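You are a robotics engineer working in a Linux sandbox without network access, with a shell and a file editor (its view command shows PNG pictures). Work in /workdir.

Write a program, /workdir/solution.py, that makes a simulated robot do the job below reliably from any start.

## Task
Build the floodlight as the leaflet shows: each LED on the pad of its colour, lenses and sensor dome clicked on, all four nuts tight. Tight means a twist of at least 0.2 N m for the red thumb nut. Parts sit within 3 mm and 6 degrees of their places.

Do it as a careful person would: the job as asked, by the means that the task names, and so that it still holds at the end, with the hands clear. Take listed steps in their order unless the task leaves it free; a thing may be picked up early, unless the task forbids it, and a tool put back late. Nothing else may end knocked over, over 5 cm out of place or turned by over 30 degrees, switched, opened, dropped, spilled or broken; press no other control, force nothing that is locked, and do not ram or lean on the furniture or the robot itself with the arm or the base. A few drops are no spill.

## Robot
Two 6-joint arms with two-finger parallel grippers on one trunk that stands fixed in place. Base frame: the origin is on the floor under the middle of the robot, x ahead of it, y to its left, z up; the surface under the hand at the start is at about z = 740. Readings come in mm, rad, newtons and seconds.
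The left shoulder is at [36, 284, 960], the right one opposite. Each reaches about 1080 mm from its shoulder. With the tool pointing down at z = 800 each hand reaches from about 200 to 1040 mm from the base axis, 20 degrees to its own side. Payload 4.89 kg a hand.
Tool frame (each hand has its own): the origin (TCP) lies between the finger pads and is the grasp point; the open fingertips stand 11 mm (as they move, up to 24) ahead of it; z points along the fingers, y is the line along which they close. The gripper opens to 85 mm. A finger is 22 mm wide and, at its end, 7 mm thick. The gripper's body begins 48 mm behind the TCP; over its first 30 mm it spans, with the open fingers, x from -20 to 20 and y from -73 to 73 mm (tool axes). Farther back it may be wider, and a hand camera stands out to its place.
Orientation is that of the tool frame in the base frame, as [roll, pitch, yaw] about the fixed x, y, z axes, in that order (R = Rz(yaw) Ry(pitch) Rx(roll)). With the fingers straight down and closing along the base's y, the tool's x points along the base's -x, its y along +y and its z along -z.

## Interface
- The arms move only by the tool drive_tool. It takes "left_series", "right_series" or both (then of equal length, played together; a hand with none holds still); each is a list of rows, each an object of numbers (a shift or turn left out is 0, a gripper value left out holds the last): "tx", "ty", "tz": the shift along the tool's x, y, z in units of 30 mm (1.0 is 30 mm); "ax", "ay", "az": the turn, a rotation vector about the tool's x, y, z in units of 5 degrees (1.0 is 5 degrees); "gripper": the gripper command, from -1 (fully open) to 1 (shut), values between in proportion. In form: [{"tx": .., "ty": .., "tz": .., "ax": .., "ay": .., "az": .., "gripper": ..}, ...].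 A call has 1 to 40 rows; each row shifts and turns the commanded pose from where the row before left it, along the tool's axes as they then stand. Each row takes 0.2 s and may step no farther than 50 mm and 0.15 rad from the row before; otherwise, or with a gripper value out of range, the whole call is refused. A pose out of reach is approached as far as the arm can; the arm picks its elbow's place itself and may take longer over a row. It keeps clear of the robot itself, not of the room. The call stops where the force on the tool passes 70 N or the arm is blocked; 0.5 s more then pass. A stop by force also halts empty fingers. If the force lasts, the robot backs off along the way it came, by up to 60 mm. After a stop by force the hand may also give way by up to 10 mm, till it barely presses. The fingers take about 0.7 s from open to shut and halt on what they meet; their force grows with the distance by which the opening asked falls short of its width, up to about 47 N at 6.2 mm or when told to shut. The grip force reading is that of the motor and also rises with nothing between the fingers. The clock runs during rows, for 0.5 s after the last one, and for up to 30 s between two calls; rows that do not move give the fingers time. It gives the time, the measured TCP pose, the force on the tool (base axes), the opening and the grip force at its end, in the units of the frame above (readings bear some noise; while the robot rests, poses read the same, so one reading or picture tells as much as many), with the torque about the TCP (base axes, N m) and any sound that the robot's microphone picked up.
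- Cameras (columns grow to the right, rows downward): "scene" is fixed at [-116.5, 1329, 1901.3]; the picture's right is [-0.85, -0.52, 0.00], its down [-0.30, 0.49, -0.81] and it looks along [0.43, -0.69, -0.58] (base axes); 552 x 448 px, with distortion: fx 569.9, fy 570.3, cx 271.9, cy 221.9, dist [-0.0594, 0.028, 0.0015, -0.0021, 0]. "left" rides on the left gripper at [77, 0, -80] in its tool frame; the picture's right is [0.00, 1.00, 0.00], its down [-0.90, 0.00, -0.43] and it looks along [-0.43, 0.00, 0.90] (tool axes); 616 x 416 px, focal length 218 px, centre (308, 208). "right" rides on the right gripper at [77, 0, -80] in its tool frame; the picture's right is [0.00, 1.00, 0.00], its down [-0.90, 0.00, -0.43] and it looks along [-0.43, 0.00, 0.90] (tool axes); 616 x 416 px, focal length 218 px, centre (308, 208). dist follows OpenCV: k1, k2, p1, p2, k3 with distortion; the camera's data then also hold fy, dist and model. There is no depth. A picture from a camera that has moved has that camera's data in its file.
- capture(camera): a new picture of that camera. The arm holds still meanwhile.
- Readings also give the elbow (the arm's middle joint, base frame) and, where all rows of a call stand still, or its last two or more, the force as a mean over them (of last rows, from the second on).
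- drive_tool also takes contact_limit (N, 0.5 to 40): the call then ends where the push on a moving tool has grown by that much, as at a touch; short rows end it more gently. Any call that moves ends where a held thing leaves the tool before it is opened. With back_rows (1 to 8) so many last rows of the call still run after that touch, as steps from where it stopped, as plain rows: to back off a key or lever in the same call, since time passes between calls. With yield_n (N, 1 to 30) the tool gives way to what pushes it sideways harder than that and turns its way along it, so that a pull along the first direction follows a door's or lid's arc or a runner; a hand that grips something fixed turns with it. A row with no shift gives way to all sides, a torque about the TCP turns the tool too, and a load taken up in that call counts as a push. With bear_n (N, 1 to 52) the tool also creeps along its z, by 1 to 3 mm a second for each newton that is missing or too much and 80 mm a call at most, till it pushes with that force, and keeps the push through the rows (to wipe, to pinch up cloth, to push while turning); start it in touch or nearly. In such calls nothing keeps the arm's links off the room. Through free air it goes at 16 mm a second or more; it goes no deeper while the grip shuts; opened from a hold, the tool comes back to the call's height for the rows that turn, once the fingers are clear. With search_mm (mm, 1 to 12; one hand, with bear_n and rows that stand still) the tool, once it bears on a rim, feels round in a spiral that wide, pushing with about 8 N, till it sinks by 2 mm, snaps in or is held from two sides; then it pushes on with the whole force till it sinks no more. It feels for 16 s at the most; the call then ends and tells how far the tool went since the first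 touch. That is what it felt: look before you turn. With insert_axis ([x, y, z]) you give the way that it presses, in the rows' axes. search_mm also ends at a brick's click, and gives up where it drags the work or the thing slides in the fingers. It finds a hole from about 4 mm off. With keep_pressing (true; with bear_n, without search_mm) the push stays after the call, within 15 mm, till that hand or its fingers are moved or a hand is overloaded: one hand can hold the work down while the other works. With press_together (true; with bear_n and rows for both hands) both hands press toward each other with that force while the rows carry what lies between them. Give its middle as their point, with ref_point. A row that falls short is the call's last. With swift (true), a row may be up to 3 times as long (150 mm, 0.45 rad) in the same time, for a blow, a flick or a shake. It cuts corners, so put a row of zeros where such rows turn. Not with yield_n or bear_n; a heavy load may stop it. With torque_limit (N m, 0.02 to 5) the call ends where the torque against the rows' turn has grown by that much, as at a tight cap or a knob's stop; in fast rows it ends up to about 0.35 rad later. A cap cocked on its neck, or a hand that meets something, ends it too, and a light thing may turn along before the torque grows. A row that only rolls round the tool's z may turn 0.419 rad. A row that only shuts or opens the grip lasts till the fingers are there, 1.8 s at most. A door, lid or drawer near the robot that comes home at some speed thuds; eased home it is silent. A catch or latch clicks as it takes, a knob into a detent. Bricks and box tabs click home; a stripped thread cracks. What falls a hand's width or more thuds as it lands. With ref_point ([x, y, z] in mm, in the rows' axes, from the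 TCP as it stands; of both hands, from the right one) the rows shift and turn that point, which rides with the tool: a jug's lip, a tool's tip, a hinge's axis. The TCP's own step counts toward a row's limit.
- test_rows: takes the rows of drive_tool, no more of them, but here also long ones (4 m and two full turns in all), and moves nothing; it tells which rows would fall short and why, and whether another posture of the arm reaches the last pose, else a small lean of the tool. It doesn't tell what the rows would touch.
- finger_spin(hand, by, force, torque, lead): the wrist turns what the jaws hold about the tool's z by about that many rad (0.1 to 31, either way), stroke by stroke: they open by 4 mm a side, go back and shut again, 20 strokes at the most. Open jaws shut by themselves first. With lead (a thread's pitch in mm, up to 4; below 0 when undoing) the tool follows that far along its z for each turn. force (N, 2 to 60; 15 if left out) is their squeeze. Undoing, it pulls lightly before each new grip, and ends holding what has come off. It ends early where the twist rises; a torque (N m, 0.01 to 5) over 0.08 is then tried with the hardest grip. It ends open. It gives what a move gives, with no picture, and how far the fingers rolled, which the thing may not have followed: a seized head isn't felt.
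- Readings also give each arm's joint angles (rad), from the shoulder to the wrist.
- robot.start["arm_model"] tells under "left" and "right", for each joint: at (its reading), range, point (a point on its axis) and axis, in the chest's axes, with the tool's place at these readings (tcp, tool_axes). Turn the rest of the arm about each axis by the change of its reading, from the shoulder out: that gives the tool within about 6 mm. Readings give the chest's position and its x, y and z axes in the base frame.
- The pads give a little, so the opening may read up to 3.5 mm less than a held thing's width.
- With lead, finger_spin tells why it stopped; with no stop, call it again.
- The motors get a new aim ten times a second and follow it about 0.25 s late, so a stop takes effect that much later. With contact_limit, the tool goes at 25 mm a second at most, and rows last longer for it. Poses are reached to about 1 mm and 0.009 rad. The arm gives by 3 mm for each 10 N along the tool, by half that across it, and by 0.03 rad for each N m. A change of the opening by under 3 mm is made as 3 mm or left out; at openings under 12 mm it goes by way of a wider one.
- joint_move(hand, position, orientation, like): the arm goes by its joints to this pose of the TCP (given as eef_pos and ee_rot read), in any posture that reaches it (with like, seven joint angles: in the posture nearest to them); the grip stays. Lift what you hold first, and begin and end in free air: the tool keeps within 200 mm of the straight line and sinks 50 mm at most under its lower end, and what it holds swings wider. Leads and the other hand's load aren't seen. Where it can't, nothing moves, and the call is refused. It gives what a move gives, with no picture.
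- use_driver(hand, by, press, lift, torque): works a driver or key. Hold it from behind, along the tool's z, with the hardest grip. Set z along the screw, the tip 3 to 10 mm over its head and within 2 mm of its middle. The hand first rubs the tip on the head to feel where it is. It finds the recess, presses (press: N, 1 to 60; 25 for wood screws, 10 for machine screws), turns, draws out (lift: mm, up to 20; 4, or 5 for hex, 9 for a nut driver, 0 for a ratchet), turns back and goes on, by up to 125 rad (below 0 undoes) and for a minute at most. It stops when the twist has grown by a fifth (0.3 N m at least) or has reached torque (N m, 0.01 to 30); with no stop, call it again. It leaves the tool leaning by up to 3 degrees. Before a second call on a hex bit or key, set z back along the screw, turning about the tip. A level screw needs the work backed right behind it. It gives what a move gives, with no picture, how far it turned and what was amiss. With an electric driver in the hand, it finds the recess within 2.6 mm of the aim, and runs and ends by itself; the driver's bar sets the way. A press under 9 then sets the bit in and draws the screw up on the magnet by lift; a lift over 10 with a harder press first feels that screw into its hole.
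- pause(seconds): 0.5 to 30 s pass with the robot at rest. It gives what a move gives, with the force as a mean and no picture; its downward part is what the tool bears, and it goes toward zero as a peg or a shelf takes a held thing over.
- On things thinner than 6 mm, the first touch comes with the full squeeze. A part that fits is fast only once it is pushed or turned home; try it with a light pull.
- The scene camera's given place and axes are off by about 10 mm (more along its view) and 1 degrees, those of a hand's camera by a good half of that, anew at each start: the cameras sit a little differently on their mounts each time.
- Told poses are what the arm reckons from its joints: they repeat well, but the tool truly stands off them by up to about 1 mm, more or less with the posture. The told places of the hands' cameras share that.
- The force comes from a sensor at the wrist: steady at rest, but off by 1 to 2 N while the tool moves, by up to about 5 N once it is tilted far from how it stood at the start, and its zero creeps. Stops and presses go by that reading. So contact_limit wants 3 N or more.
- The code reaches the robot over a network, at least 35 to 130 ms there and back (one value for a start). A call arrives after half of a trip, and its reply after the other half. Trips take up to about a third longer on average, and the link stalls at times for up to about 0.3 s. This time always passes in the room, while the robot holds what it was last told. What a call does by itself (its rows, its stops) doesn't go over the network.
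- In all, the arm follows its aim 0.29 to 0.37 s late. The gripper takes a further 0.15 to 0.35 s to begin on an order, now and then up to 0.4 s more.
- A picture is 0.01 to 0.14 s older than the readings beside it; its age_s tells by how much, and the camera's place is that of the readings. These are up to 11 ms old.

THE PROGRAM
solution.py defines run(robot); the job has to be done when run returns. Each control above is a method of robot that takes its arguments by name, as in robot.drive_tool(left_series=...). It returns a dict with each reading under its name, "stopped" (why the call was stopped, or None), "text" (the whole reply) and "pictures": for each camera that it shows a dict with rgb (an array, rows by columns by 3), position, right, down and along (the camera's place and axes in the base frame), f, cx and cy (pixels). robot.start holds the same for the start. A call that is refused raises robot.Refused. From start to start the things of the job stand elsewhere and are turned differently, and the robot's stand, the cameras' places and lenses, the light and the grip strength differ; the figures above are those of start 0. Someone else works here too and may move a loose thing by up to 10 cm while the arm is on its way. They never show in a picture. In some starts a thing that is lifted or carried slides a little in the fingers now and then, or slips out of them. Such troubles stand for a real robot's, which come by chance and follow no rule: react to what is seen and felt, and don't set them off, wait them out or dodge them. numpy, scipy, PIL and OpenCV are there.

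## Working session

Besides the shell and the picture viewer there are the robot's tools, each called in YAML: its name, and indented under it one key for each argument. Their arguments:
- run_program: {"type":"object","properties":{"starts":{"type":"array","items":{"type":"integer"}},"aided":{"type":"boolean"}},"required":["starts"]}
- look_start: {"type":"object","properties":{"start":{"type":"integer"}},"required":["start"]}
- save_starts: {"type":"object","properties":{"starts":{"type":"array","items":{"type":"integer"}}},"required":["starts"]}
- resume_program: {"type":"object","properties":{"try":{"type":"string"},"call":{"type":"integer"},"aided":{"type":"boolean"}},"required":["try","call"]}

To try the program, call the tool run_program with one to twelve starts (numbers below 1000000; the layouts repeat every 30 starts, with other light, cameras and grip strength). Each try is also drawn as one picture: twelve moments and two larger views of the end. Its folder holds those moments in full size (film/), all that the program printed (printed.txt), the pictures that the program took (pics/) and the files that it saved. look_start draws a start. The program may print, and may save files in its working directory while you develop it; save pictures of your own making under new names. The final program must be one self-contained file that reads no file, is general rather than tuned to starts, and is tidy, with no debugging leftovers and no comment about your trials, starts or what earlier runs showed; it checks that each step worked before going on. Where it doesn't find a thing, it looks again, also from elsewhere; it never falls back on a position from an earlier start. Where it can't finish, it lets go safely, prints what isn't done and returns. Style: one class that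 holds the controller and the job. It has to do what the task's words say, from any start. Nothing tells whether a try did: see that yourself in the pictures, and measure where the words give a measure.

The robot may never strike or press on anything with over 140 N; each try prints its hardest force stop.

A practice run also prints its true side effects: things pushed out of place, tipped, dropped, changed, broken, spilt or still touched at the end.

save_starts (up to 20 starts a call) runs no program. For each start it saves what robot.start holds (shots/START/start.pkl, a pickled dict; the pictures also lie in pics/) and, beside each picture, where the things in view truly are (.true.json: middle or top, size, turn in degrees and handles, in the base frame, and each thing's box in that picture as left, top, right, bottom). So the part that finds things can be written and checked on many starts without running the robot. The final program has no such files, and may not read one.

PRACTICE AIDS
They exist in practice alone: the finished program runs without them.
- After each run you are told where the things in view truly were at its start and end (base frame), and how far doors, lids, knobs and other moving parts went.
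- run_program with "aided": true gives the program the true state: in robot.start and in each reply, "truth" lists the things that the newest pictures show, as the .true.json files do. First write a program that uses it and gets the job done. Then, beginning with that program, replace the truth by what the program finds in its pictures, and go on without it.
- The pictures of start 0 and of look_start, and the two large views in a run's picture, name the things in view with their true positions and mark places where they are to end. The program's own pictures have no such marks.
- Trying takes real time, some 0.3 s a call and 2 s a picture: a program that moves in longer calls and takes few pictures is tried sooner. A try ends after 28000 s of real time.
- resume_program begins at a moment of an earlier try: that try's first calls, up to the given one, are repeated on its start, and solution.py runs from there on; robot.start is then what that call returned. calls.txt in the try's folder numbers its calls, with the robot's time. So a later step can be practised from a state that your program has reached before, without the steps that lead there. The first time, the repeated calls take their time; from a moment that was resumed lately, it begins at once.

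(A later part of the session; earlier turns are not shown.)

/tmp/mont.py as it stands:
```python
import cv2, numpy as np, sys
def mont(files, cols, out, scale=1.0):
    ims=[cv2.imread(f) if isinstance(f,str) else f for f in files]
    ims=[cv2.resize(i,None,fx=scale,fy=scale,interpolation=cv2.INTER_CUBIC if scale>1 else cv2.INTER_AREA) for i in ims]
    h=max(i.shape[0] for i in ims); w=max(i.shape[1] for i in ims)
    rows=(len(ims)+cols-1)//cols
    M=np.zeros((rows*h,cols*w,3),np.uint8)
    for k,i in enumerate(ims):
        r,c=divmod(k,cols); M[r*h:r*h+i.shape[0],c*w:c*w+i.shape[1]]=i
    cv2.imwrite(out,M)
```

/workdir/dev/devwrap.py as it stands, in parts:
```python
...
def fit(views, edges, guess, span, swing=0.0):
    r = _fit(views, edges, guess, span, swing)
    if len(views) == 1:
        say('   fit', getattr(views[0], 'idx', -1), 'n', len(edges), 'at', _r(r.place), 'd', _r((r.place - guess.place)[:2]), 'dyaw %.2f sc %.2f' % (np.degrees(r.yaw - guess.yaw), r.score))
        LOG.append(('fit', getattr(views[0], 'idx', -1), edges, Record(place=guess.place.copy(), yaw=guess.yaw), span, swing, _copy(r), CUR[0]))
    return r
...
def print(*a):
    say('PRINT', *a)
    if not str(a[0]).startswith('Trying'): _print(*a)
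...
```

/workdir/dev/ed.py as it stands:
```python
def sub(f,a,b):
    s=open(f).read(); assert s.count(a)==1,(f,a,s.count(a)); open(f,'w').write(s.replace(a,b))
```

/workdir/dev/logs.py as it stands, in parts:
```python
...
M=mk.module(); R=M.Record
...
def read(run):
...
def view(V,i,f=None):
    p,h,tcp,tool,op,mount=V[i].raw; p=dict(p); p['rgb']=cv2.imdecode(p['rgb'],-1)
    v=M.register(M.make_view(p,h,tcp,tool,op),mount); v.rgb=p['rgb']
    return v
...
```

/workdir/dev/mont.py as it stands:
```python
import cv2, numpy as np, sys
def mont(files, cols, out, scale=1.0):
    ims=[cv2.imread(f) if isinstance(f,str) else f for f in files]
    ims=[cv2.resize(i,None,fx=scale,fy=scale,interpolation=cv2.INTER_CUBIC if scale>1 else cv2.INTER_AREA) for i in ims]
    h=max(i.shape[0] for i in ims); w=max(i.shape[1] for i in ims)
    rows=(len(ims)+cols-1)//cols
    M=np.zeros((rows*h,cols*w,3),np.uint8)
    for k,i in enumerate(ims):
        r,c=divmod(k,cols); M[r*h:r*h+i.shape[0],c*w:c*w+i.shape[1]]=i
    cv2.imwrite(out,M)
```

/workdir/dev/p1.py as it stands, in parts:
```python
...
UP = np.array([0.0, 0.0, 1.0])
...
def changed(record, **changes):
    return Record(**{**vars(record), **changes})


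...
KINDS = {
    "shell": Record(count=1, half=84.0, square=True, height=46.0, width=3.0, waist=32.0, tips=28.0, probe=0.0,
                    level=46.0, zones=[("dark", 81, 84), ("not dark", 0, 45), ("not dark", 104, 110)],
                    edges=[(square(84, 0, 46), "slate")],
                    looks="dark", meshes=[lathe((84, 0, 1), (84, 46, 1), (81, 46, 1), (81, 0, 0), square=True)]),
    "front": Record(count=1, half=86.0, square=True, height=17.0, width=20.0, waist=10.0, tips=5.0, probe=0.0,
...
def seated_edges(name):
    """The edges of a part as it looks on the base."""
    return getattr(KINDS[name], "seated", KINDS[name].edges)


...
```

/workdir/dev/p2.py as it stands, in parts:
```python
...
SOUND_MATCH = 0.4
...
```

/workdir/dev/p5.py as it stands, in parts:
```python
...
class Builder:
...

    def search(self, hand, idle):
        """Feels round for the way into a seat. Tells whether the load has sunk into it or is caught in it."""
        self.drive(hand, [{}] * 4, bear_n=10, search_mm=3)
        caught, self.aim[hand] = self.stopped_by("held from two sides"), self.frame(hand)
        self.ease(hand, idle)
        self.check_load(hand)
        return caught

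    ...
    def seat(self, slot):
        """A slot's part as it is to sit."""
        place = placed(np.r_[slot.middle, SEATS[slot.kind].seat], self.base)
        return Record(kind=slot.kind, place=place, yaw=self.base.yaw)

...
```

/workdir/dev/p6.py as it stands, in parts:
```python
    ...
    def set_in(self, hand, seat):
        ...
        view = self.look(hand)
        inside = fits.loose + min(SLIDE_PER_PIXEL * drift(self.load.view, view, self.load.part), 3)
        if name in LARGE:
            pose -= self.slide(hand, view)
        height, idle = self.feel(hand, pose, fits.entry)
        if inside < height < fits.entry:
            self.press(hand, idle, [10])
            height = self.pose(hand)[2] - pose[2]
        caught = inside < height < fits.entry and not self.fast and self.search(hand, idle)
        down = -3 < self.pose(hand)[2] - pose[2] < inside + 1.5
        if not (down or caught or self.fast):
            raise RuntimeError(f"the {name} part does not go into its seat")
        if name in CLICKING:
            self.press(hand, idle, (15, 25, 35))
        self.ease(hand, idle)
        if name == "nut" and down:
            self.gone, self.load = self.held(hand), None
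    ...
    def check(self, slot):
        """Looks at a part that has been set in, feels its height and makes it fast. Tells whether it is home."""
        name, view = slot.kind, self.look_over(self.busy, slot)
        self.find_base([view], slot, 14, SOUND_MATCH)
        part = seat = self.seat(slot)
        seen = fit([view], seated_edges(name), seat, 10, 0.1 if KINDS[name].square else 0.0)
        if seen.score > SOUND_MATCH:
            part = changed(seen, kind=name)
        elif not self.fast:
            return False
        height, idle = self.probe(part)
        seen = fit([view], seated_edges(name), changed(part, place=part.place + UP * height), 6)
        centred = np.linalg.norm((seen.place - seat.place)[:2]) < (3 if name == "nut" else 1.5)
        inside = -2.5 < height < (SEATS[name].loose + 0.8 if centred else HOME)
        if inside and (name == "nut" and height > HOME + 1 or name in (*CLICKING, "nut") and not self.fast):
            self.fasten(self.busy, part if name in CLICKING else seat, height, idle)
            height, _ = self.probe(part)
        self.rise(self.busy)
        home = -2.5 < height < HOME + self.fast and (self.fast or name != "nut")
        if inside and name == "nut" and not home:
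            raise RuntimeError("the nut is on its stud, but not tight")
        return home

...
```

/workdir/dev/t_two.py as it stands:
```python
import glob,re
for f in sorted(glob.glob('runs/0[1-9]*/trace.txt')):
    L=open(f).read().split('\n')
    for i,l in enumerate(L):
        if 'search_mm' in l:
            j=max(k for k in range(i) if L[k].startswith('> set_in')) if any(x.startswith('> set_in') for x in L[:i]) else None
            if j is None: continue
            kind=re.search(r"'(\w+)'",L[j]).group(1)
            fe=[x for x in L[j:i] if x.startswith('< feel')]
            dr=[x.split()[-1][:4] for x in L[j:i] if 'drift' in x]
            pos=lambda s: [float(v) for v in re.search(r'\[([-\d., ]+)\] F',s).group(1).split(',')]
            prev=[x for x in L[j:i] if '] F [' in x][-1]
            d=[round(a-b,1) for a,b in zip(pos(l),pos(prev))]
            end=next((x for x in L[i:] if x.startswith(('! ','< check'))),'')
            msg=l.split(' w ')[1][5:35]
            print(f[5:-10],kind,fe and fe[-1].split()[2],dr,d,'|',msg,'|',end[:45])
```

run_program:
  starts: [170,171,232]
  aided: true

```text
start 170: the program ran to its end; ended at 2423 s after 984 calls; force stops 0; side effects: none; picture: runs/040_start170/film.png
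truly, at the start (base frame, mm): warm flood led middle [597.0, -12.0, 746.0], turned -125.0 degrees; flood reflector middle [615.0, 191.0, 756.0], turned 111.0 degrees; cool flood led middle [493.0, 2.0, 746.0], turned -10.0 degrees; flood reflector middle [554.0, 356.0, 756.0], turned -163.0 degrees; warm flood led middle [638.0, -292.0, 746.0], turned 43.0 degrees; flood reflector middle [406.0, 152.0, 756.0], turned 147.0 degrees; cool flood led middle [468.0, -146.0, 746.0], turned -34.0 degrees; flood reflector middle [539.0, 104.0, 756.0], turned 116.0 degrees; floodlight shell middle [807.0, 245.0, 763.0], turned -77.0 degrees; floodlight front middle [845.0, -265.0, 748.0], turned -90.0 degrees; flood lens middle [596.0, -101.0, 745.0], turned 147.0 degrees; red thumb nut middle [748.0, 87.0, 747.0], turned 63.0 degrees; flood lens middle [655.0, -407.0, 745.0], turned 73.0 degrees; red thumb nut middle [652.0, 326.0, 747.0], turned 93.0 degrees; flood lens middle [689.0, -204.0, 745.0], turned 23.0 degrees; red thumb nut middle [930.0, -468.0, 747.0], turned -32.0 degrees
truly, at the end (base frame, mm): flood reflector middle [784.0, 0.0, 791.0], turned 122.0 degrees; flood reflector middle [713.0, -1.0, 791.0], turned -169.0 degrees; warm flood led middle [712.0, 0.0, 776.0], turned 0.0 degrees; flood reflector middle [713.0, -73.0, 791.0], turned 105.0 degrees; cool flood led middle [713.0, -72.0, 776.0], turned 0.0 degrees; flood reflector middle [784.0, -72.0, 791.0], turned 102.0 degrees; floodlight shell middle [749.0, -36.0, 793.0], turned -90.0 degrees; floodlight front middle [749.0, -35.0, 824.0], turned -90.0 degrees; flood lens middle [784.0, -72.0, 810.0], turned 177.0 degrees; red thumb nut middle [681.0, -104.0, 827.0], turned 128.0 degrees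; flood lens middle [713.0, -1.0, 810.0], turned 89.0 degrees; red thumb nut middle [816.0, 33.0, 827.0], turned 67.0 degrees; flood lens middle [784.0, 0.0, 810.0], turned 15.0 degrees; red thumb nut middle [680.0, 32.0, 827.0], turned -36.0 degrees; flood lens middle [713.0, -73.0, 810.0], turned -176.0 degrees; red thumb nut middle [817.0, -103.0, 827.0], turned -95.0 degrees
The floodlight is built.
calls 984 sim 2423 s real 2933 s retries 3

start 171: the program ran to its end; ended at 2515 s after 1056 calls; force stops 0; side effects: none; picture: runs/040_start171/film.png
truly, at the start (base frame, mm): warm flood led middle [677.0, -125.0, 746.0], turned -145.0 degrees; flood reflector middle [533.0, 255.0, 756.0], turned 70.0 degrees; cool flood led middle [606.0, 352.0, 746.0], turned 176.0 degrees; flood reflector middle [600.0, 109.0, 756.0], turned -12.0 degrees; warm flood led middle [554.0, -102.0, 746.0], turned 18.0 degrees; flood reflector middle [849.0, 146.0, 756.0], turned 7.0 degrees; cool flood led middle [555.0, -264.0, 746.0], turned -46.0 degrees; flood reflector middle [816.0, 453.0, 756.0], turned 161.0 degrees; floodlight shell middle [824.0, 285.0, 763.0], turned -91.0 degrees; floodlight front middle [845.0, -215.0, 748.0], turned -90.0 degrees; flood lens middle [892.0, -81.0, 745.0], turned 156.0 degrees; red thumb nut middle [474.0, 160.0, 747.0], turned 120.0 degrees; flood lens middle [654.0, -409.0, 745.0], turned -5.0 degrees; red thumb nut middle [662.0, 242.0, 747.0], turned 1.0 degrees; flood lens middle [789.0, -368.0, 745.0], turned 70.0 degrees; red thumb nut middle [680.0, -302.0, 747.0], turned 45.0 degrees
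truly, at the end (base frame, mm): warm flood led middle [780.0, -16.0, 776.0], turned -179.0 degrees; flood reflector middle [709.0, -17.0, 791.0], turned 71.0 degrees; cool flood led middle [779.0, 56.0, 776.0], turned -179.0 degrees; flood reflector middle [780.0, -16.0, 791.0], turned 27.0 degrees; warm flood led middle [708.0, 55.0, 776.0], turned 1.0 degrees; flood reflector middle [779.0, 55.0, 791.0], turned -28.0 degrees; cool flood led middle [709.0, -17.0, 776.0], turned -89.0 degrees; flood reflector middle [708.0, 54.0, 791.0], turned 147.0 degrees; floodlight shell middle [744.0, 19.0, 793.0], turned -89.0 degrees; floodlight front middle [743.0, 19.0, 824.0], turned -89.0 degrees; flood lens middle [779.0, 55.0, 810.0], turned 143.0 degrees; red thumb nut middle [677.0, -49.0, 827.0], turned 119.0 degrees; flood lens middle [708.0, 54.0, 810.0], turned 12.0 degrees; red thumb nut middle [813.0, -48.0, 827.0], turned -1.0 degrees; flood lens middle [709.0, -17.0, 810.0], turned 79.0 degrees; red thumb nut middle [675.0, 87.0, 827.0], turned 26.0 degrees
The floodlight is built.
calls 1056 sim 2515 s real 2936 s retries 5

start 232: the program ran to its end; ended at 3196 s after 1336 calls; force stops 0; side effects: none; picture: runs/040_start232/film.png
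truly, at the start (base frame, mm): warm flood led middle [937.0, 46.0, 746.0], turned -131.0 degrees; flood reflector middle [578.0, 126.0, 756.0], turned -157.0 degrees; cool flood led middle [665.0, 53.0, 746.0], turned 56.0 degrees; flood reflector middle [693.0, 154.0, 756.0], turned 117.0 degrees; warm flood led middle [700.0, -276.0, 746.0], turned 61.0 degrees; flood reflector middle [676.0, 249.0, 756.0], turned -82.0 degrees; cool flood led middle [529.0, -302.0, 746.0], turned 24.0 degrees; flood reflector middle [771.0, 442.0, 756.0], turned 33.0 degrees; floodlight shell middle [860.0, 289.0, 763.0], turned -1.0 degrees; floodlight front middle [895.0, -215.0, 748.0], turned -90.0 degrees; flood lens middle [565.0, -91.0, 745.0], turned -135.0 degrees; red thumb nut middle [922.0, 141.0, 747.0], turned 91.0 degrees; flood lens middle [737.0, -199.0, 745.0], turned -165.0 degrees; red thumb nut middle [689.0, 377.0, 747.0], turned 139.0 degrees; flood lens middle [802.0, -445.0, 745.0], turned 140.0 degrees; red thumb nut middle [649.0, -96.0, 747.0], turned 122.0 degrees
truly, at the end (base frame, mm): warm flood led middle [763.0, 52.0, 776.0], turned -90.0 degrees; flood reflector middle [835.0, 51.0, 791.0], turned 164.0 degrees; flood reflector middle [834.0, -20.0, 791.0], turned 152.0 degrees; flood reflector middle [763.0, -21.0, 791.0], turned -30.0 degrees; cool flood led middle [762.0, -21.0, 776.0], turned 0.0 degrees; flood reflector middle [762.0, 52.0, 791.0], turned 15.0 degrees; floodlight shell middle [798.0, 16.0, 793.0], turned -90.0 degrees; floodlight front middle [799.0, 16.0, 824.0], turned -90.0 degrees; flood lens middle [835.0, 51.0, 810.0], turned -158.0 degrees; red thumb nut middle [730.0, 84.0, 827.0], turned 72.0 degrees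; flood lens middle [834.0, -20.0, 810.0], turned -164.0 degrees; red thumb nut middle [866.0, 83.0, 827.0], turned 114.0 degrees; flood lens middle [763.0, -21.0, 810.0], turned -103.0 degrees; red thumb nut middle [865.0, -53.0, 827.0], turned 89.0 degrees; flood lens middle [762.0, 52.0, 810.0], turned 77.0 degrees; red thumb nut middle [729.0, -52.0, 827.0], turned -12.0 degrees
The floodlight is built.
calls 1336 sim 3196 s real 3354 s retries 9
```

```bash
cd /workdir && python dev/t_two.py | grep ^040; for s in 170 171 232; do echo == $s; grep -h "INJECT\|^! \|< check False" runs/040_start$s/trace.txt | cut -c1-90; done
```

```text
040_start170 warm 3.42 ['0.0'] [-1.2, 0.4, 0.2] | stopped in row 4 (left hand):  | < check True
040_start170 cool 5.91 ['0.25'] [-1.1, 0.3, -0.1] | stopped in row 4 (left hand):  | < check True
040_start170 reflector 5.29 ['0.0'] [0.0, 1.9, -1.3] | stopped in row 4 (right hand): | < check True
040_start170 reflector 9.88 ['0.0'] [0.1, -0.9, -4.6] |    | < check True
040_start170 lens 4.47 ['0.25'] [-0.6, 2.0, -0.4] |    | ! set_in the lens part does not go into its s
040_start170 lens 5.22 ['0.0'] [-1.5, 1.5, 0.0] |    | ! set_in the lens part does not go into its s
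040_start170 shell 9.49 ['0.25'] [-2.1, 1.0, -0.4] | topped in row 4 (left hand): i | < check True
040_start170 front 5.20 ['0.25'] [-0.1, 0.3, -1.6] |    | < check True
040_start170 nut 16.49 ['0.25'] [-0.7, -0.3, -0.4] | stopped in row 4 (right hand): | < check True
040_start170 nut 12.07 ['0.0'] [-0.6, 0.2, -0.3] | stopped in row 4 (left hand):  | < check True
040_start170 dome 8.20 ['0.25'] [-1.1, -0.4, 0.2] | stopped in row 4 (right hand): | < check True
040_start171 warm 5.90 ['0.25'] [0.0, 0.9, 0.3] | stopped in row 4 (right hand): | < check True
040_start171 cool 5.69 ['0.25'] [-1.2, 0.3, 0.3] | stopped in row 4 (left hand):  | < check True
040_start171 reflector 5.77 ['0.0'] [-1.3, 0.6, -3.9] |    | < check True
040_start171 reflector 4.70 ['0.0'] [-1.4, -0.1, -1.9] |    | < check True
040_start171 lens 4.50 ['0.5'] [-1.1, 1.5, -0.2] |    | ! set_in the lens part does not go into its s
040_start171 shell 7.67 ['0.5'] [-3.6, 3.0, -0.9] |   | ! set_in the shell part does not go into its 
040_start171 front 5.73 ['0.0'] [-1.5, -2.7, -1.5] |    | < check True
040_start171 nut 12.65 ['0.0'] [-1.0, 0.1, -0.4] | stopped in row 4 (left hand):  | < check True
040_start171 dome 8.16 ['0.5'] [-0.9, 0.7, 0.1] | stopped in row 4 (left hand):  | < check True
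040_start232 warm 6.00 ['0.25'] [-1.1, -0.7, -2.4] | stopped in row 4 (right hand): | < check True
040_start232 cool 6.10 ['0.25'] [-0.8, -0.3, 0.1] | stopped in row 4 (left hand):  | < check True
040_start232 cool 3.00 ['0.5'] [-0.5, -1.0, -2.7] | stopped in row 4 (right hand): | < check True
040_start232 reflector 5.27 ['0.0'] [0.0, -1.7, -1.4] |    | < check True
040_start232 lens 4.71 ['1.5'] [-1.5, -1.6, -0.2] |    | ! set_in the lens part does not go into its s
040_start232 lens 5.01 ['0.0'] [-1.2, 1.7, 0.3] |    | ! set_in the lens part does not go into its s
040_start232 shell 10.67 ['2.5'] [-1.5, 0.1, 0.0] | topped in row 4 (left hand): i | < check True
040_start232 front 16.85 ['0.25'] [2.5, 0.7, -0.3] | stopped in row 4 (right hand): | < check True
040_start232 nut 14.25 ['0.0'] [-0.5, -0.5, 0.2] | stopped in row 4 (right hand): | < check True
040_start232 nut 12.90 ['0.0'] [-0.3, 0.1, -0.1] | stopped in row 4 (left hand):  | < check True
040_start232 nut 12.78 ['0.5'] [-0.3, -0.2, -0.4] | stopped in row 4 (right hand): | < check False
== 170
   INJECT slid warm 3.5
   INJECT slid cool 3.5
   INJECT slid reflector 5.4
   INJECT slid reflector 5.2
   INJECT slid lens 3.4
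! set_in the lens part does not go into its seat
   INJECT slid lens 3.8
! set_in the lens part does not go into its seat
! stock missing {'lens': 1}
   INJECT slid shell 7.8
   INJECT slid front 5.1
   INJECT slid nut 6.2
! set_in the nut part does not go into its seat
   INJECT slid nut 5.8
   INJECT slid nut 5.9
   INJECT slid dome 7.0
== 171
   INJECT slid warm 3.4
   INJECT slid cool 3.6
   INJECT slid reflector 5.8
   INJECT slid reflector 5.0
   INJECT slid lens 3.9
! pick the fingers did not close on the lens part
   INJECT slid lens 3.3
! set_in the lens part does not go into its seat
! stock missing {'lens': 1, 'shell': 1}
   INJECT slid shell 7.4
! set_in the shell part does not go into its seat
   INJECT slid front 5.9
   INJECT slid nut 6.3
   INJECT slid nut 6.2
! set_in the nut part does not go into its seat
   INJECT slid nut 6.9
! set_in the right hand does not reach the seat of the nut part
! stock missing {'nut': 1}
   INJECT slid dome 7.5
== 232
   INJECT slid warm 3.4
! pick the cool part is not where it was
   INJECT slid cool 3.8
   INJECT slid reflector 5.6
   INJECT slid reflector 5.9
! set_in the reflector part has slipped out of the fingers
   INJECT slid lens 3.3
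! set_in the lens part does not go into its seat
   INJECT slid lens 3.9
! set_in the lens part does not go into its seat
! stock missing {'lens': 1}
! set_in the lens part has slipped out of the fingers
   INJECT slid shell 7.1
   INJECT slid front 5.3
   INJECT slid nut 5.8
   INJECT slid nut 6.8
   INJECT slid nut 6.4
< check False
! pick the nut part is caught on something
< check False
! pick the nut part is caught on something
! stock missing {'nut': 1}
   INJECT slid dome 7.4
! set_in the dome part has slipped out of the fingers
< check False
! stock missing {}
```

```bash
cd /workdir && n=$(grep -n "INJECT slid nut 6.4" runs/040_start232/trace.txt | cut -d: -f1); sed -n "$n,+175p" runs/040_start232/trace.txt | grep -v "^   view" | cut -c1-190 | awk '!/drive_ [0-9]+  \[/ || /stopp/' 
```

```text
   INJECT slid nut 6.4
  1032 2292s r drive_ 6 {'contact_limit': 4} [760.3, -334.2, 774.4] F [-0.1, -1.2, 0.2] w 40.0   
< load [0.16, -0.0, -34.05] 0.0
> set_in right ('nut', [729.96, -52.27, 819.7])
   drift 191 192 0.5
> feel right [729.8, -52.27, 847.37, -0.0, 0.0] 17.0
  1037 2299s r drive_ 1 {'contact_limit': 4} [729.5, -52.0, 865.0] F [-0.1, -1.9, 0.1] w 26.0   
  1039 2302s r drive_ 14 {'contact_limit': 4} [729.5, -52.5, 860.6] F [-0.3, -1.5, 0.6] w 26.0 stopped in row 5 (right hand): the force on the tool changed by as muc  
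< feel 12.78 miss [-0.3, -0.23, 0.0]
  1040 2303s r drive_ 4 {'bear_n': 10} [729.6, -52.4, 860.6] F [-5.3, -4.7, 10.7] w 26.0   
  1042 2310s r drive_ 4 {'bear_n': 10, 'search_mm': 3} [729.2, -52.7, 860.2] F [1.2, -0.8, 1.6] w 26.0 stopped in row 4 (right hand): it sank and bears again, or is held fro  
> check ('nut', [-68.0, -68.0])
   fit 193 n 11 at [799.17, 17.08, 740.0] d [-0.03, 0.23] dyaw -0.04 sc 0.79
   fit 193 n 2 at [731.77, -52.33, 819.7] d [0.77, -1.58] dyaw 0.00 sc 0.34
< check False
> look_for nut [729.36, -52.7, 832.08]
   again 194 nut near [729.36, -52.7, 832.08] -> ([729.51, -51.89, 832.08], 'tilt 3', 'stray', 24) TRUE [] 5s
> shift_aside . .
> pick ('right', 'nut', [729.56, -51.76, 853.54, 1.18, 0.0], 40.0, 12.6, 0.05)
  1061 2351s r drive_ 1 {'contact_limit': 4} [729.3, -52.0, 882.3] F [0.0, -1.5, -0.3] w 39.6   
  1062 2353s r drive_ 6 {'contact_limit': 4} [729.9, -51.7, 854.3] F [0.0, -1.2, 0.2] w 39.6   
  1065 2356s r drive_ 4 {'contact_limit': 10} [729.9, -51.6, 854.3] F [0.7, -1.3, -0.1] w 26.0 stopped in row 3 (right hand): the force on the tool changed by as muc  
! pick the nut part is caught on something
PRINT Trying again: the nut part is caught on something.
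> check ('nut', [-68.0, -68.0])
   fit 200 n 11 at [798.92, 17.25, 740.0] d [-0.24, 0.17] dyaw -0.14 sc 0.79
   fit 200 n 2 at [732.06, -52.15, 819.7] d [1.46, -1.72] dyaw -0.00 sc 0.40
< check False
> look_for nut [729.75, -50.63, 825.08]
   again 201 nut near [729.75, -50.63, 825.08] -> ([729.34, -52.07, 831.8], 'tilt 3', 'stray', 24) TRUE [] 6s
> shift_aside . .
> pick ('right', 'nut', [729.38, -51.94, 853.26, 0.92, 0.0], 40.0, 12.3, 0.05)
  1084 2400s r drive_ 1 {'contact_limit': 4} [729.6, -52.0, 881.2] F [0.0, -1.6, 0.5] w 40.5   
  1085 2402s r drive_ 6 {'contact_limit': 4} [729.8, -52.1, 853.8] F [-0.4, -1.2, 0.4] w 40.5   
  1088 2405s r drive_ 4 {'contact_limit': 10} [729.8, -52.0, 853.9] F [-1.2, -1.0, 1.6] w 25.5 stopped in row 3 (right hand): the force on the tool changed by as muc  
! pick the nut part is caught on something
PRINT Trying again: the nut part is caught on something.
> take_stock
! stock missing {'nut': 1}
> check ('nut', [-68.0, -68.0])
   fit 219 n 11 at [798.56, 17.24, 740.0] d [-0.36, -0.01] dyaw 0.03 sc 0.85
   fit 219 n 2 at [733.42, -52.13, 819.7] d [3.15, -1.67] dyaw -0.00 sc 0.56
> feel left [733.42, -52.13, 857.96, -0.0, 0.0] 4
  1123 2466s l drive_ 7 {'contact_limit': 4} [733.8, -52.5, 864.1] F [0.3, -0.1, 0.3] w 9.9 stopped in row 7 (left hand): the force on the tool changed by as much  
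< feel 6.39 miss [0.38, -0.37, -0.0]
   fit 219 n 2 at [729.13, -51.85, 826.09] d [-4.28, 0.28] dyaw 0.00 sc 0.64
> fasten left ('nut', [730.27, -50.47, 819.7]) 6.38699960852432 -7.7
  1127 2473s l drive_ 8 {'contact_limit': 4} [730.2, -50.8, 854.0] F [0.0, 0.3, -0.3] w 36.1   
> screw_down left [730.27, -50.47, 847.16, -0.0, 0.0]
  1128 2541s l finger 0 {'by': 31, 'lead': 1.0, 'torque': 0.3} [729.3, -51.9, 851.3] F [0.3, 0.2, -0.8] w 38.9   18.85
  1129 2605s l finger 0 {'by': 31, 'lead': 1.0, 'torque': 0.3} [729.6, -52.3, 848.9] F [0.1, 0.0, -0.7] w 38.9   15.708
  1130 2641s l finger 0 {'by': 31, 'lead': 1.0, 'torque': 0.3} [729.6, -52.3, 848.7] F [0.2, -0.6, -0.6] w 39.1 the twist at the wrist rose to the torque asked for  3.159
> feel left [733.42, -52.13, 857.96, -0.0, 0.0] 4
  1134 2649s l drive_ 7 {'contact_limit': 4} [733.3, -52.0, 861.3] F [0.3, -0.2, -0.4] w 10.3   
  1135 2651s l drive_ 6 {'contact_limit': 4} [733.4, -52.1, 858.1] F [0.5, -0.7, 0.2] w 10.3 stopped in row 6 (left hand): the force on the tool changed by as much  
< feel 0.39 miss [-0.02, 0.03, -0.0]
< check True
> bring ('nut', [-68.0, 68.0])
> sight left ('nut', [-68.0, 68.0])
   fit 220 n 12 at [798.65, 16.19, 740.0] d [0.09, -1.05] dyaw -0.21 sc 0.78
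   fit 220 n 1 at [729.9, 84.37, 740.0] d [-1.3, -0.36] dyaw 0.00 sc 1.00
> pick ('left', 'nut', [921.41, 141.92, 767.46, 0.0, 0.0], 40.0, 9.9, 0.0)
  1142 2664s l drive_ 6 {'contact_limit': 4} [921.4, 142.0, 794.7] F [0.1, -0.1, -0.1] w 40.0   
   fit 221 n 2 at [921.51, 141.88, 740.0] d [0.1, -0.04] dyaw 0.00 sc 0.94
  1144 2666s l drive_ 6 {'contact_limit': 4} [921.3, 142.0, 767.5] F [0.3, 0.1, -0.6] w 40.0   
< load [0.21, -0.0, -27.75] 0.0
> set_in left ('nut', [729.9, 84.37, 819.7])
   drift 222 223 0.0
> feel left [729.69, 84.37, 847.45, -0.01, -0.01] 17.0
  1149 2672s l drive_ 2 {'contact_limit': 4} [729.2, 84.5, 864.0] F [0.4, -0.2, -1.0] w 26.0   
  1151 2675s l drive_ 15 {'contact_limit': 4} [729.8, 84.2, 853.2] F [0.0, 0.0, 0.4] w 26.0 stopped in row 10 (left hand): the force on the tool changed by as muc  
< feel 6.00 miss [0.11, -0.17, 0.0]
> screw_down left [729.69, 84.37, 847.45, -0.01, -0.01]
  1152 2743s l finger 0 {'by': 31, 'lead': 1.0, 'torque': 0.3} [730.0, 83.7, 851.5] F [-0.1, -0.8, -0.8] w 38.9   18.675
  1153 2808s l finger 0 {'by': 31, 'lead': 1.0, 'torque': 0.3} [729.7, 84.3, 850.1] F [0.1, -0.1, -0.6] w 38.9   15.708
```

```bash
cd /workdir/dev && sed -n 1,200p p2.py; cat t_sink.py | head -30; cat mk.py
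```

```text
# ---------------------------------------------------------------- fitting outlines

SOUND_MATCH = 0.4


def smooth_shade(view, name):
    return blurred(shade(view.colour, name), 0.6)


def outlines(views, edges, thing):
    """Points along the outlines that each view should show of a thing, with their normals there."""
    traces = []
    for view in views:
        for body, name in edges:
            pixels = project(view, placed(body, thing))
            order = cv2.convexHull(pixels.astype(np.float32), returnPoints=False)[:, 0]
            order = np.r_[order, order[0]]
            steps = np.diff(pixels[order], axis=0)
            run = np.r_[0, np.cumsum(np.linalg.norm(steps, axis=1))]
            stops = np.linspace(0, run[-1], int(np.clip(run[-1] / 2, 12, 120)) + 2)[1:-1]
            points = np.array([np.interp(stops, run, column) for column in body[order].T]).T
            normals = unit(steps[np.searchsorted(run, stops) - 1])[:, ::-1] * [1, -1]
            traces.append(Record(view=view, points=points, normals=normals, name=name,
                                 picture=smooth_shade(view, name)))
    return traces


def contrast(trace, pixels, reach=0.8):
    """How much stronger the shade is inside the outline than outside, and where that can be seen."""
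    def read(image, at, how):
        return cv2.remap(image, at.astype(np.float32), None, how)

    inside, outside = (read(trace.picture, pixels + s * trace.normals, cv2.INTER_CUBIC) for s in (-reach, reach))
    return inside - outside, read(trace.view.clear, pixels, cv2.INTER_NEAREST) > 0


def search(views, edges, guess, span, swing):
    """The best match on a grid of shifts and turns round a guess, then on a finer grid round that match."""
    traces = outlines(views, edges, guess)
    for trace in traces:
        depth = (placed(trace.points, guess) - trace.view.place) @ trace.view.axes[:, 2]
        trace.scale = trace.view.focal / np.maximum(depth, 50)[:, None]
    radius = max(np.linalg.norm(body[:, :2], axis=1).max() for body, _ in edges)
    step = max(span / 20, min(1 / np.mean([trace.scale.mean() for trace in traces]), 1.0))
    best = guess
    for _ in range(2):
        offsets = np.arange(-np.ceil(span / step), np.ceil(span / step) + 1) * step
        shifts = box(offsets, offsets, [0.0])
        turns = np.ceil(swing * radius / (1.5 * step))
        matches = []
        for yaw in best.yaw + np.arange(-turns, turns + 1) * swing / max(turns, 1):
            total = seen = 0
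            for trace in traces:
                points = placed(trace.points, Record(place=best.place, yaw=yaw)) + shifts[:, None]
                strength, valid = contrast(trace, project(trace.view, points), 0.6 + 0.7 * step * trace.scale)
                total, seen = total + (np.tanh(strength / 0.12) * valid).sum(1), seen + valid.sum(1)
            score = total / np.maximum(seen, 0.7 * seen.max() + 1)
            matches.append(Record(score=score.max(), place=best.place + shifts[score.argmax()], yaw=yaw))
        best = max(matches, key=lambda match: match.score)
        span, swing, step = 1.5 * step, min(swing, 2 * step / radius), step / 3
    return best


def fit(views, edges, guess, span, swing=0.0):
    """The level pose near a guess, at its height, in which a thing's outlines match the views.

    The score is the share of the outlines in sight that is matched by an edge.
    """
    def pose(v):
        return Record(place=np.array([v[0], v[1], guess.place[2]]), yaw=v[2])

    def misses(v):
        return np.concatenate([((project(t.view, placed(t.points, pose(v))) - t.found) * t.normals).sum(1) * t.weight
                               for t in traces] + [(v - start) * [0.1, 0.1, 1 if swing else 1e4]])

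    coarse = search(views, edges, guess, span, swing)
    values = start = np.r_[coarse.place[:2], coarse.yaw]
    traces = outlines(views, edges, coarse)
    for width in (2.0, 1.5, 1.5):
        offsets = np.arange(-width, width + 0.01, 0.125)
        for trace in traces:
            pixels = project(trace.view, placed(trace.points, pose(values)))
            strength, valid = contrast(trace, pixels + offsets[:, None, None] * trace.normals)
            peak = strength.argmax(0)
            trace.found, trace.valid = pixels + offsets[peak, None] * trace.normals, valid.all(0)
            inner = (peak > 0) & (peak < len(offsets) - 1)
            trace.weight = np.clip(strength.max(0) / 0.06, 0, 1) * trace.valid * inner
        values = least_squares(misses, values, loss="cauchy", f_scale=0.5, x_scale="jac").x
    weight, valid = (np.concatenate([getattr(t, name) for t in traces]) for name in ("weight", "valid"))
    matched = (weight > 0.4) & (np.abs(misses(values)[:len(weight)]) < 0.8 * weight)
    found = pose(values)
    found.score = matched.sum() / max(valid.sum(), 0.35 * len(valid))
    return found


def drift(before, after, part):
    """By how many pixels the outlines of a held part have moved between two views."""
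    lags, shifts = np.arange(-12, 12.01, 0.25), []
    for trace in outlines([before], KINDS[part.kind].edges, part):
        pixels = project(before, placed(trace.points, part)) + lags[:, None, None] * trace.normals
        old, valid = contrast(trace, pixels)
        trace.picture = smooth_shade(after, trace.name)
        old, new = (np.tanh(np.abs(edge) / 0.12) * valid for edge in (old, contrast(trace, pixels)[0]))
        core = old[32:-32] - old[32:-32].mean(0)
        match = np.array([(core * new[k:k + len(core)]).sum(0) for k in range(65)])
        match = uniform_filter1d(match, match.shape[1] // 6, axis=1, mode="wrap")
        shifts += list(np.abs(lags[16 + match.argmax(0)])[valid[44:53].all(0)])
    return np.median(shifts)


def steepest(views, place, count):
    """The views that show a place from most nearly above."""
    def slant(view):
        u, v = np.round(project(view, place)).astype(int)
        shown = 20 < u < view.clear.shape[1] - 20 and 15 < v < view.clear.shape[0] - 15 and view.clear[v, u]
        return np.linalg.norm(view.place - place) ** 2 / (view.place[2] - place[2]) + (0 if shown else 1e5)

    return sorted(views, key=slant)[:count]
import glob,re,sys,os,pickle,numpy as np,logs
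from logs import M,R
rows=[]
for d in sorted(x for a in sys.argv[2:] for x in glob.glob(f'/workdir/runs/{a}*')):
    if not glob.glob(d+'/log*.pkl'): continue
    L=open(d+'/trace.txt').read().split('\n'); V=logs.read(os.path.basename(d))[0]
    for i,l in enumerate(L):
        if l.startswith('> set_in'):
            name=re.search(r"'(\w+)'",l)[1]; dr=[m for m in L[i:i+5] if 'drift' in m]
            h=next((float(q.split()[2]) for q in L[i:i+14] if q.startswith('< feel')),None)
            if not dr or h is None or name in M.LARGE: continue
            a,b=map(int,dr[0].split()[1:3]); m=re.match(r'< load (\[.*\]) (\S+)',L[i-1]); off,ly=np.array(eval(m[1])),float(m[2]); out=[]
            if b not in V or a not in V: continue
            for k in (a,b):
                v=logs.view(V,k); yaw=np.arctan2(-v.tool[0,1],v.tool[1,1]); held=R(place=v.tcp+M.about_z(yaw)@off,yaw=yaw+ly)
                s=M.fit([v],M.KINDS[name].edges,held,7); e=(s.place-held.place)@M.about_z(yaw); out+=[e[0],e[1],s.score]
            rows.append((d[-12:],name,a,float(dr[0].split()[3]),h,*out))
pickle.dump(rows,open(sys.argv[1],'wb'))
import sys,types,os
D=os.path.dirname(os.path.abspath(__file__))
def source(n=9): return ''.join(open(f'{D}/p{k}.py').read() for k in range(1,n+1) if os.path.exists(f'{D}/p{k}.py'))
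def module(n=9):
    M=types.ModuleType('M'); exec(compile(source(n),'solution.py','exec'),M.__dict__); return M
```

```bash
cd /workdir/dev && export OMP_NUM_THREADS=1 OPENBLAS_NUM_THREADS=1 && cat logs.py && cat > t_loose.py <<'E'
import glob,re,sys,os,numpy as np,logs
from logs import M,R
for d in sorted(x for a in sys.argv[1:] for x in glob.glob(f'/workdir/runs/{a}*')):
    if not glob.glob(d+'/log*.pkl'): continue
    L=open(d+'/trace.txt').read().split('\n'); V=None
    for i,l in enumerate(L):
        if l.startswith("> check ('nut'") and 'twist' not in L[i-1]:
            fs=[m for m in L[i:i+14] if re.match(r'\s+fit \d+ n 2 ',m)]
            if not fs: continue
            V=V or logs.read(os.path.basename(d))[0]
            m=re.match(r'\s+fit (\d+) n 2 at (\[.*?\]) d (\[.*?\])',fs[0]); k=int(m[1]); p=np.array(eval(m[2])); p[:2]-=eval(m[3])
            if k not in V: continue
            v=logs.view(V,k); j=next((n for n in range(i+1,len(L)) if L[n].startswith(('< check','!'))))
            h=next((q.split()[2] for q in L[i:j] if q.startswith('< feel')),None)
            out=[]
            for z in (0,3,6):
                s=M.fit([v],M.seated_edges('nut'),R(place=p+[0,0,z],yaw=0),10); out.append('%.2f/%.1f'%(s.score,np.hypot(*(s.place-p)[:2])))
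            print(d[-12:],k,out,h,L[j][:20])
E
python t_loose.py 02[2-9] 03 040
```

```text
import pickle,glob,cv2,numpy as np,sys,types
import mk
from mont import mont
np.set_printoptions(suppress=True,linewidth=200,precision=2)
M=mk.module(); R=M.Record
A=[]
def read(run):
    L=[e for f in sorted(glob.glob(f'/workdir/runs/{run}/log*.pkl')) for e in pickle.load(open(f,'rb'))]; V={}; F=[]; A.clear()
    for e in L:
        if e[0]=='view':
            _,i,h,p,tcp,tool,op,mount,truth,call,cur=e
            V[i]=R(raw=(p,h,tcp,tool,op,mount),truth=truth,call=call,cur=cur,hand=h,tcp=tcp)
        elif e[0]=='again': A.append(R(idxs=e[1],name=e[2],near=e[3],loose=e[4],fitted=e[5],room=e[6],base=e[7],res=e[8]))
        else: F.append(R(idx=e[1],edges=e[2],guess=e[3],span=e[4],swing=e[5],res=e[6],cur=e[7]))
    return V,F
def view(V,i,f=None):
    p,h,tcp,tool,op,mount=V[i].raw; p=dict(p); p['rgb']=cv2.imdecode(p['rgb'],-1)
    v=M.register(M.make_view(p,h,tcp,tool,op),mount); v.rgb=p['rgb']
    return v
def draw(v,edges,f,half=32,sc=5,text='',at=None):
    c=M.project(v,M.placed(np.concatenate([b for b,_ in edges]).mean(0),f) if at is None else at); A=np.array([[sc,0,(half-c[0])*sc],[0,sc,(half-c[1])*sc]],float)
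    im=cv2.warpAffine(v.rgb[:,:,::-1],A,(int(2*half*sc),)*2,flags=cv2.INTER_CUBIC)
    for t in M.outlines([v],edges,f):
        for p in M.project(v,M.placed(t.points,f))[::2]: cv2.circle(im,tuple((A@[*p,1]).round().astype(int).tolist()),1,(0,255,0),-1)
    cv2.putText(im,text,(3,15),0,0.5,(0,255,255),1); return im
if __name__=='__main__':
    V,F=read(sys.argv[1]); ims=[]; half=int(sys.argv[2])
    for a in sys.argv[3:]:
        i=int(a.rstrip('c')); fs=[f for f in F if f.idx==i]; f=fs[0] if a.endswith('c') else fs[-1]
        ims.append(draw(view(V,i),f.edges,f.res,half,160/half if half<60 else 240/half,'%d %.2f'%(i,f.res.score)))
    mont(ims,4 if half<60 else 3,'m.png')
/022_start94 169 ['0.55/4.8', '0.61/3.1', '0.68/1.3'] 5.99 < check False
/022_start94 176 ['0.56/4.8', '0.68/3.1', '0.70/1.5'] 6.09 < check True
/022_start98 121 ['0.03/10.5', '0.03/11.7', '0.05/11.8'] None < check False
/022_start99 111 ['0.60/13.8', '0.60/12.4', '0.71/10.9'] 5.03 < check False
/022_start99 118 ['0.56/2.3', '0.67/1.1', '0.73/0.8'] 6.53 < check False
/022_start99 125 ['0.64/5.0', '0.59/3.0', '0.70/1.1'] 6.43 < check True
/022_start99 135 ['0.55/4.5', '0.66/3.1', '0.69/1.5'] 5.13 < check False
/022_start99 142 ['0.61/4.8', '0.65/3.4', '0.64/1.9'] 5.33 < check False
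/022_start99 149 ['0.45/5.0', '0.52/3.4', '0.51/1.3'] 6.23 < check True
024_start105 102 ['0.65/2.4', '0.68/1.1', '0.82/0.4'] 6.96 < check True
024_start105 106 ['0.62/3.9', '0.68/2.4', '0.70/0.9'] 6.46 < check True
024_start105 111 ['0.46/2.8', '0.60/1.6', '0.60/1.2'] 6.66 < check True
024_start111 128 ['0.08/7.4', '0.08/5.7', '0.12/5.1'] None < check False
024_start112 110 ['0.10/4.0', '0.04/9.3', '0.08/1.8'] None < check False
024_start112 132 ['0.06/7.9', '0.07/9.1', '0.04/9.9'] None < check False
024_start112 141 ['0.10/2.9', '0.06/2.4', '0.04/2.3'] None < check False
024_start112 164 ['0.08/6.7', '0.12/7.6', '0.08/8.0'] None < check False
024_start112 182 ['0.10/12.2', '0.14/12.2', '0.14/11.7'] None < check False
024_start112 205 ['0.08/7.6', '0.08/8.7', '0.08/9.7'] None < check False
024_start114 114 ['0.59/4.5', '0.67/2.6', '0.79/0.8'] 7.08 < check True
025_start117 255 ['0.59/2.5', '0.61/1.3', '0.62/0.4'] 7.16 < check True
025_start118 323 ['0.06/7.0', '0.08/8.2', '0.09/9.4'] None < check False
025_start118 335 ['0.48/3.4', '0.59/2.0', '0.58/1.0'] 6.17 < check True
025_start120 148 ['0.57/3.1', '0.67/1.6', '0.65/0.1'] 6.06 < check True
025_start121 157 ['0.62/3.2', '0.69/1.5', '0.79/0.8'] 6.38 < check True
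025_start121 162 ['0.65/3.2', '0.71/1.5', '0.75/0.3'] 6.28 < check True
025_start121 180 ['0.46/2.1', '0.39/1.1', '0.54/0.5'] None < check False
025_start121 187 ['0.56/2.7', '0.48/1.1', '0.58/0.5'] 6.28 < check True
025_start122 268 ['0.63/3.0', '0.73/1.5', '0.78/0.1'] 6.55 < check True
025_start122 277 ['0.57/3.2', '0.55/1.5', '0.66/0.1'] 6.45 < check True
025_start122 282 ['0.51/3.4', '0.55/1.9', '0.62/0.5'] 6.45 < check True
026_start137 185 ['0.48/2.5', '0.55/0.8', '0.77/1.0'] 5.88 < check True
026_start137 199 ['0.06/7.6', '0.06/8.4', '0.07/13.0'] None < check False
026_start149 287 ['0.61/2.1', '0.67/0.7', '0.64/1.1'] 6.28 < check True
026_start153 220 ['0.60/4.1', '0.60/2.6', '0.65/1.0'] 6.58 < check True
026_start154 348 ['0.08/4.0', '0.08/2.9', '0.06/2.2'] None < check False
026_start154 430 ['0.67/3.8', '0.79/2.3', '0.72/0.7'] 6.65 < check True
027_start201 115 ['0.73/1.3', '0.69/0.9', '0.69/1.8'] 2.69 < check True
040_start170 147 ['0.71/2.6', '0.70/1.0', '0.67/0.9'] 6.28 < check True
040_start170 152 ['0.61/2.5', '0.66/0.3', '0.68/1.8'] 6.37 < check True
040_start171 160 ['0.67/4.3', '0.68/2.8', '0.79/1.5'] 6.18 < check True
040_start232 183 ['0.58/2.6', '0.68/1.8', '0.81/1.6'] 6.59 < check True
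040_start232 188 ['0.72/2.8', '0.73/0.9', '0.79/1.2'] 6.29 < check True
040_start232 193 ['0.35/2.0', '0.51/1.4', '0.60/1.6'] None < check False
040_start232 200 ['0.39/1.8', '0.44/1.5', '0.53/1.7'] None < check False
040_start232 219 ['0.54/3.5', '0.60/1.8', '0.66/1.9'] 6.39 < check True
```

```bash
cd /workdir/dev && export OMP_NUM_THREADS=1 OPENBLAS_NUM_THREADS=1 && python - <<'E'
from ed import sub
sub('p2.py','''def drift(before, after, part):''','''def fit_seated(view, seat):
    """The part that a view shows at a seat, or None. A nut may still stand high on its stud."""
    for lift in (0.0, 6.0) if seat.kind == "nut" else (0.0,):
        guess = changed(seat, place=seat.place + UP * lift)
        seen = fit([view], seated_edges(seat.kind), guess, 10, 0.1 if KINDS[seat.kind].square else 0.0)
        if seen.score > SOUND_MATCH:
            return changed(seat, place=seen.place - UP * lift, yaw=seen.yaw)
    return None


def drift(before, after, part):''')
sub('p6.py','''        part = seat = self.seat(slot)
        seen = fit([view], seated_edges(name), seat, 10, 0.1 if KINDS[name].square else 0.0)
        if seen.score > SOUND_MATCH:
            part = changed(seen, kind=name)
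        elif not self.fast:
            return False
''','''        seat = self.seat(slot)
        part = fit_seated(view, seat) or seat
        if part is seat and not self.fast:
            return False
''')
sub('p5.py','def search(self, hand, idle):','def feel_round(self, hand, idle):')
sub('p6.py','self.search(hand, idle)','self.feel_round(hand, idle)')
E
sed -n 1,60p t_sim.py
```

```text
"""idealised run of the job's logic: t_sim.py MOVES seed layouts..."""
import pickle,time,numpy as np,mk,sys
M=mk.module(); R=M.Record; LAY=pickle.load(open('LAY2.pkl','rb'))
np.set_printoptions(precision=2,suppress=True,linewidth=200)
class Sim(M.Builder):
    def __init__(b,k,moves=0,seed=0):
        c,parts=LAY[k]; b.rng=np.random.default_rng([k,seed]); b.moves=moves; b.log=[]; b.robot=R(Refused=KeyError)
        b.base=R(place=np.array([c[0],c[1],740.]),yaw=0.0,pads=['cool','warm','cool','warm'])
        b.room=R(table=740.,xs=(c[0]-400,c[0]+400),ys=(c[1]-605,c[1]+605),leaflet=R(x=c[0]+205,ys=(c[1]-210,c[1]+210)))
        b.slots=M.leaflet_slots(b.base.pads); b.load=b.gone=b.busy=None; b.tried=[]; b.fast=False
        b.loose=[R(kind=n,place=np.array([*xy,740.]),yaw=yaw,confirmed=False) for n,xy,yaw,_ in parts]
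        b.at=np.array([500,0,900,0,0.]); b.moved=set(); b.snap=None
    def get_bearings(b): pass
    def pose(b,hand): return b.at
    def travel(b,hand,goal,opening=None): b.at=np.array(goal,float); b.busy=hand
    def rise(b,hand): pass
    def lower(b,hand,pose,step=5):
        if b.gone and np.linalg.norm((pose-b.at)[:2])>30:
            b.log.append('push'); b.gone.place[:2]+=(pose-b.at)[:2]*0.8
        b.at=pose; return True
    def settle(b,*a): pass
    def follow(b,hand,poses,**k): b.at=poses[-1]; return True
    def feel(b,hand,pose,h): b.at=pose; return 0,0
    def ease(b,*a): pass
    def grip(b,*a): pass
    def inspect(b,step): pass
    def take_stock(b): pass
    def sight(b,hand,slot): return b.seat(slot)
    def track_down(b,name): return M.changed(b.gone,confirmed=True)
    def check(b,slot): return True
    def set_in(b,hand,seat): b.load=None
    def pick(b,g):
        p=g.part
        if b.rng.random()<b.moves/19 and id(p) not in b.moved:
            for _ in range(30):
                a=b.rng.uniform(0,6.3); q=M.changed(p,place=p.place+b.rng.uniform(30,100)*np.array([np.cos(a),np.sin(a),0]))
                if M.clearance(M.outline_discs(q),b.obstacles(p))>6 and q.place[0]>b.room.xs[0]+M.extent(p.kind):
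                    p.place=q.place; b.moved.add(id(p)); return False
        b.forget(p); b.tried.append(g.pose); b.at=g.pose; b.busy=g.hand
        b.load=M.changed(M.hold(g,g.pose),part=p); b.gone=None; b.last=g; return True
    def put_down(b,hand,*a):
        g=b.last; b.log.append('%s%d,%d/%.1f'%(g.part.kind[:3],*g.part.place[:2],g.pose[4])); M.Builder.put_down(b,hand,*a)
    def attempt(b,action,*a):
        for n in range(3):
            try: b.make_safe(); return action(*a)
            except RuntimeError as e: b.log.append('!%s %s'%(e,b.gone and b.gone.place[:2].round()))
        raise RuntimeError('FAIL')
if __name__=='__main__':
    moves=float(sys.argv[1]); seeds=eval(sys.argv[2])
    for k in map(int,sys.argv[3:]):
      for seed in seeds:
        b=Sim(k,moves,seed); t0=time.time(); x=b.base.place[0]
        try: b.build(); ok='ok'
        except RuntimeError as e: ok='FAIL'
        print(k,seed,ok,'%d>%d'%(x,b.base.place[0]),'%.0fs'%(time.time()-t0),' '.join(b.log)[:330],flush=True)
```

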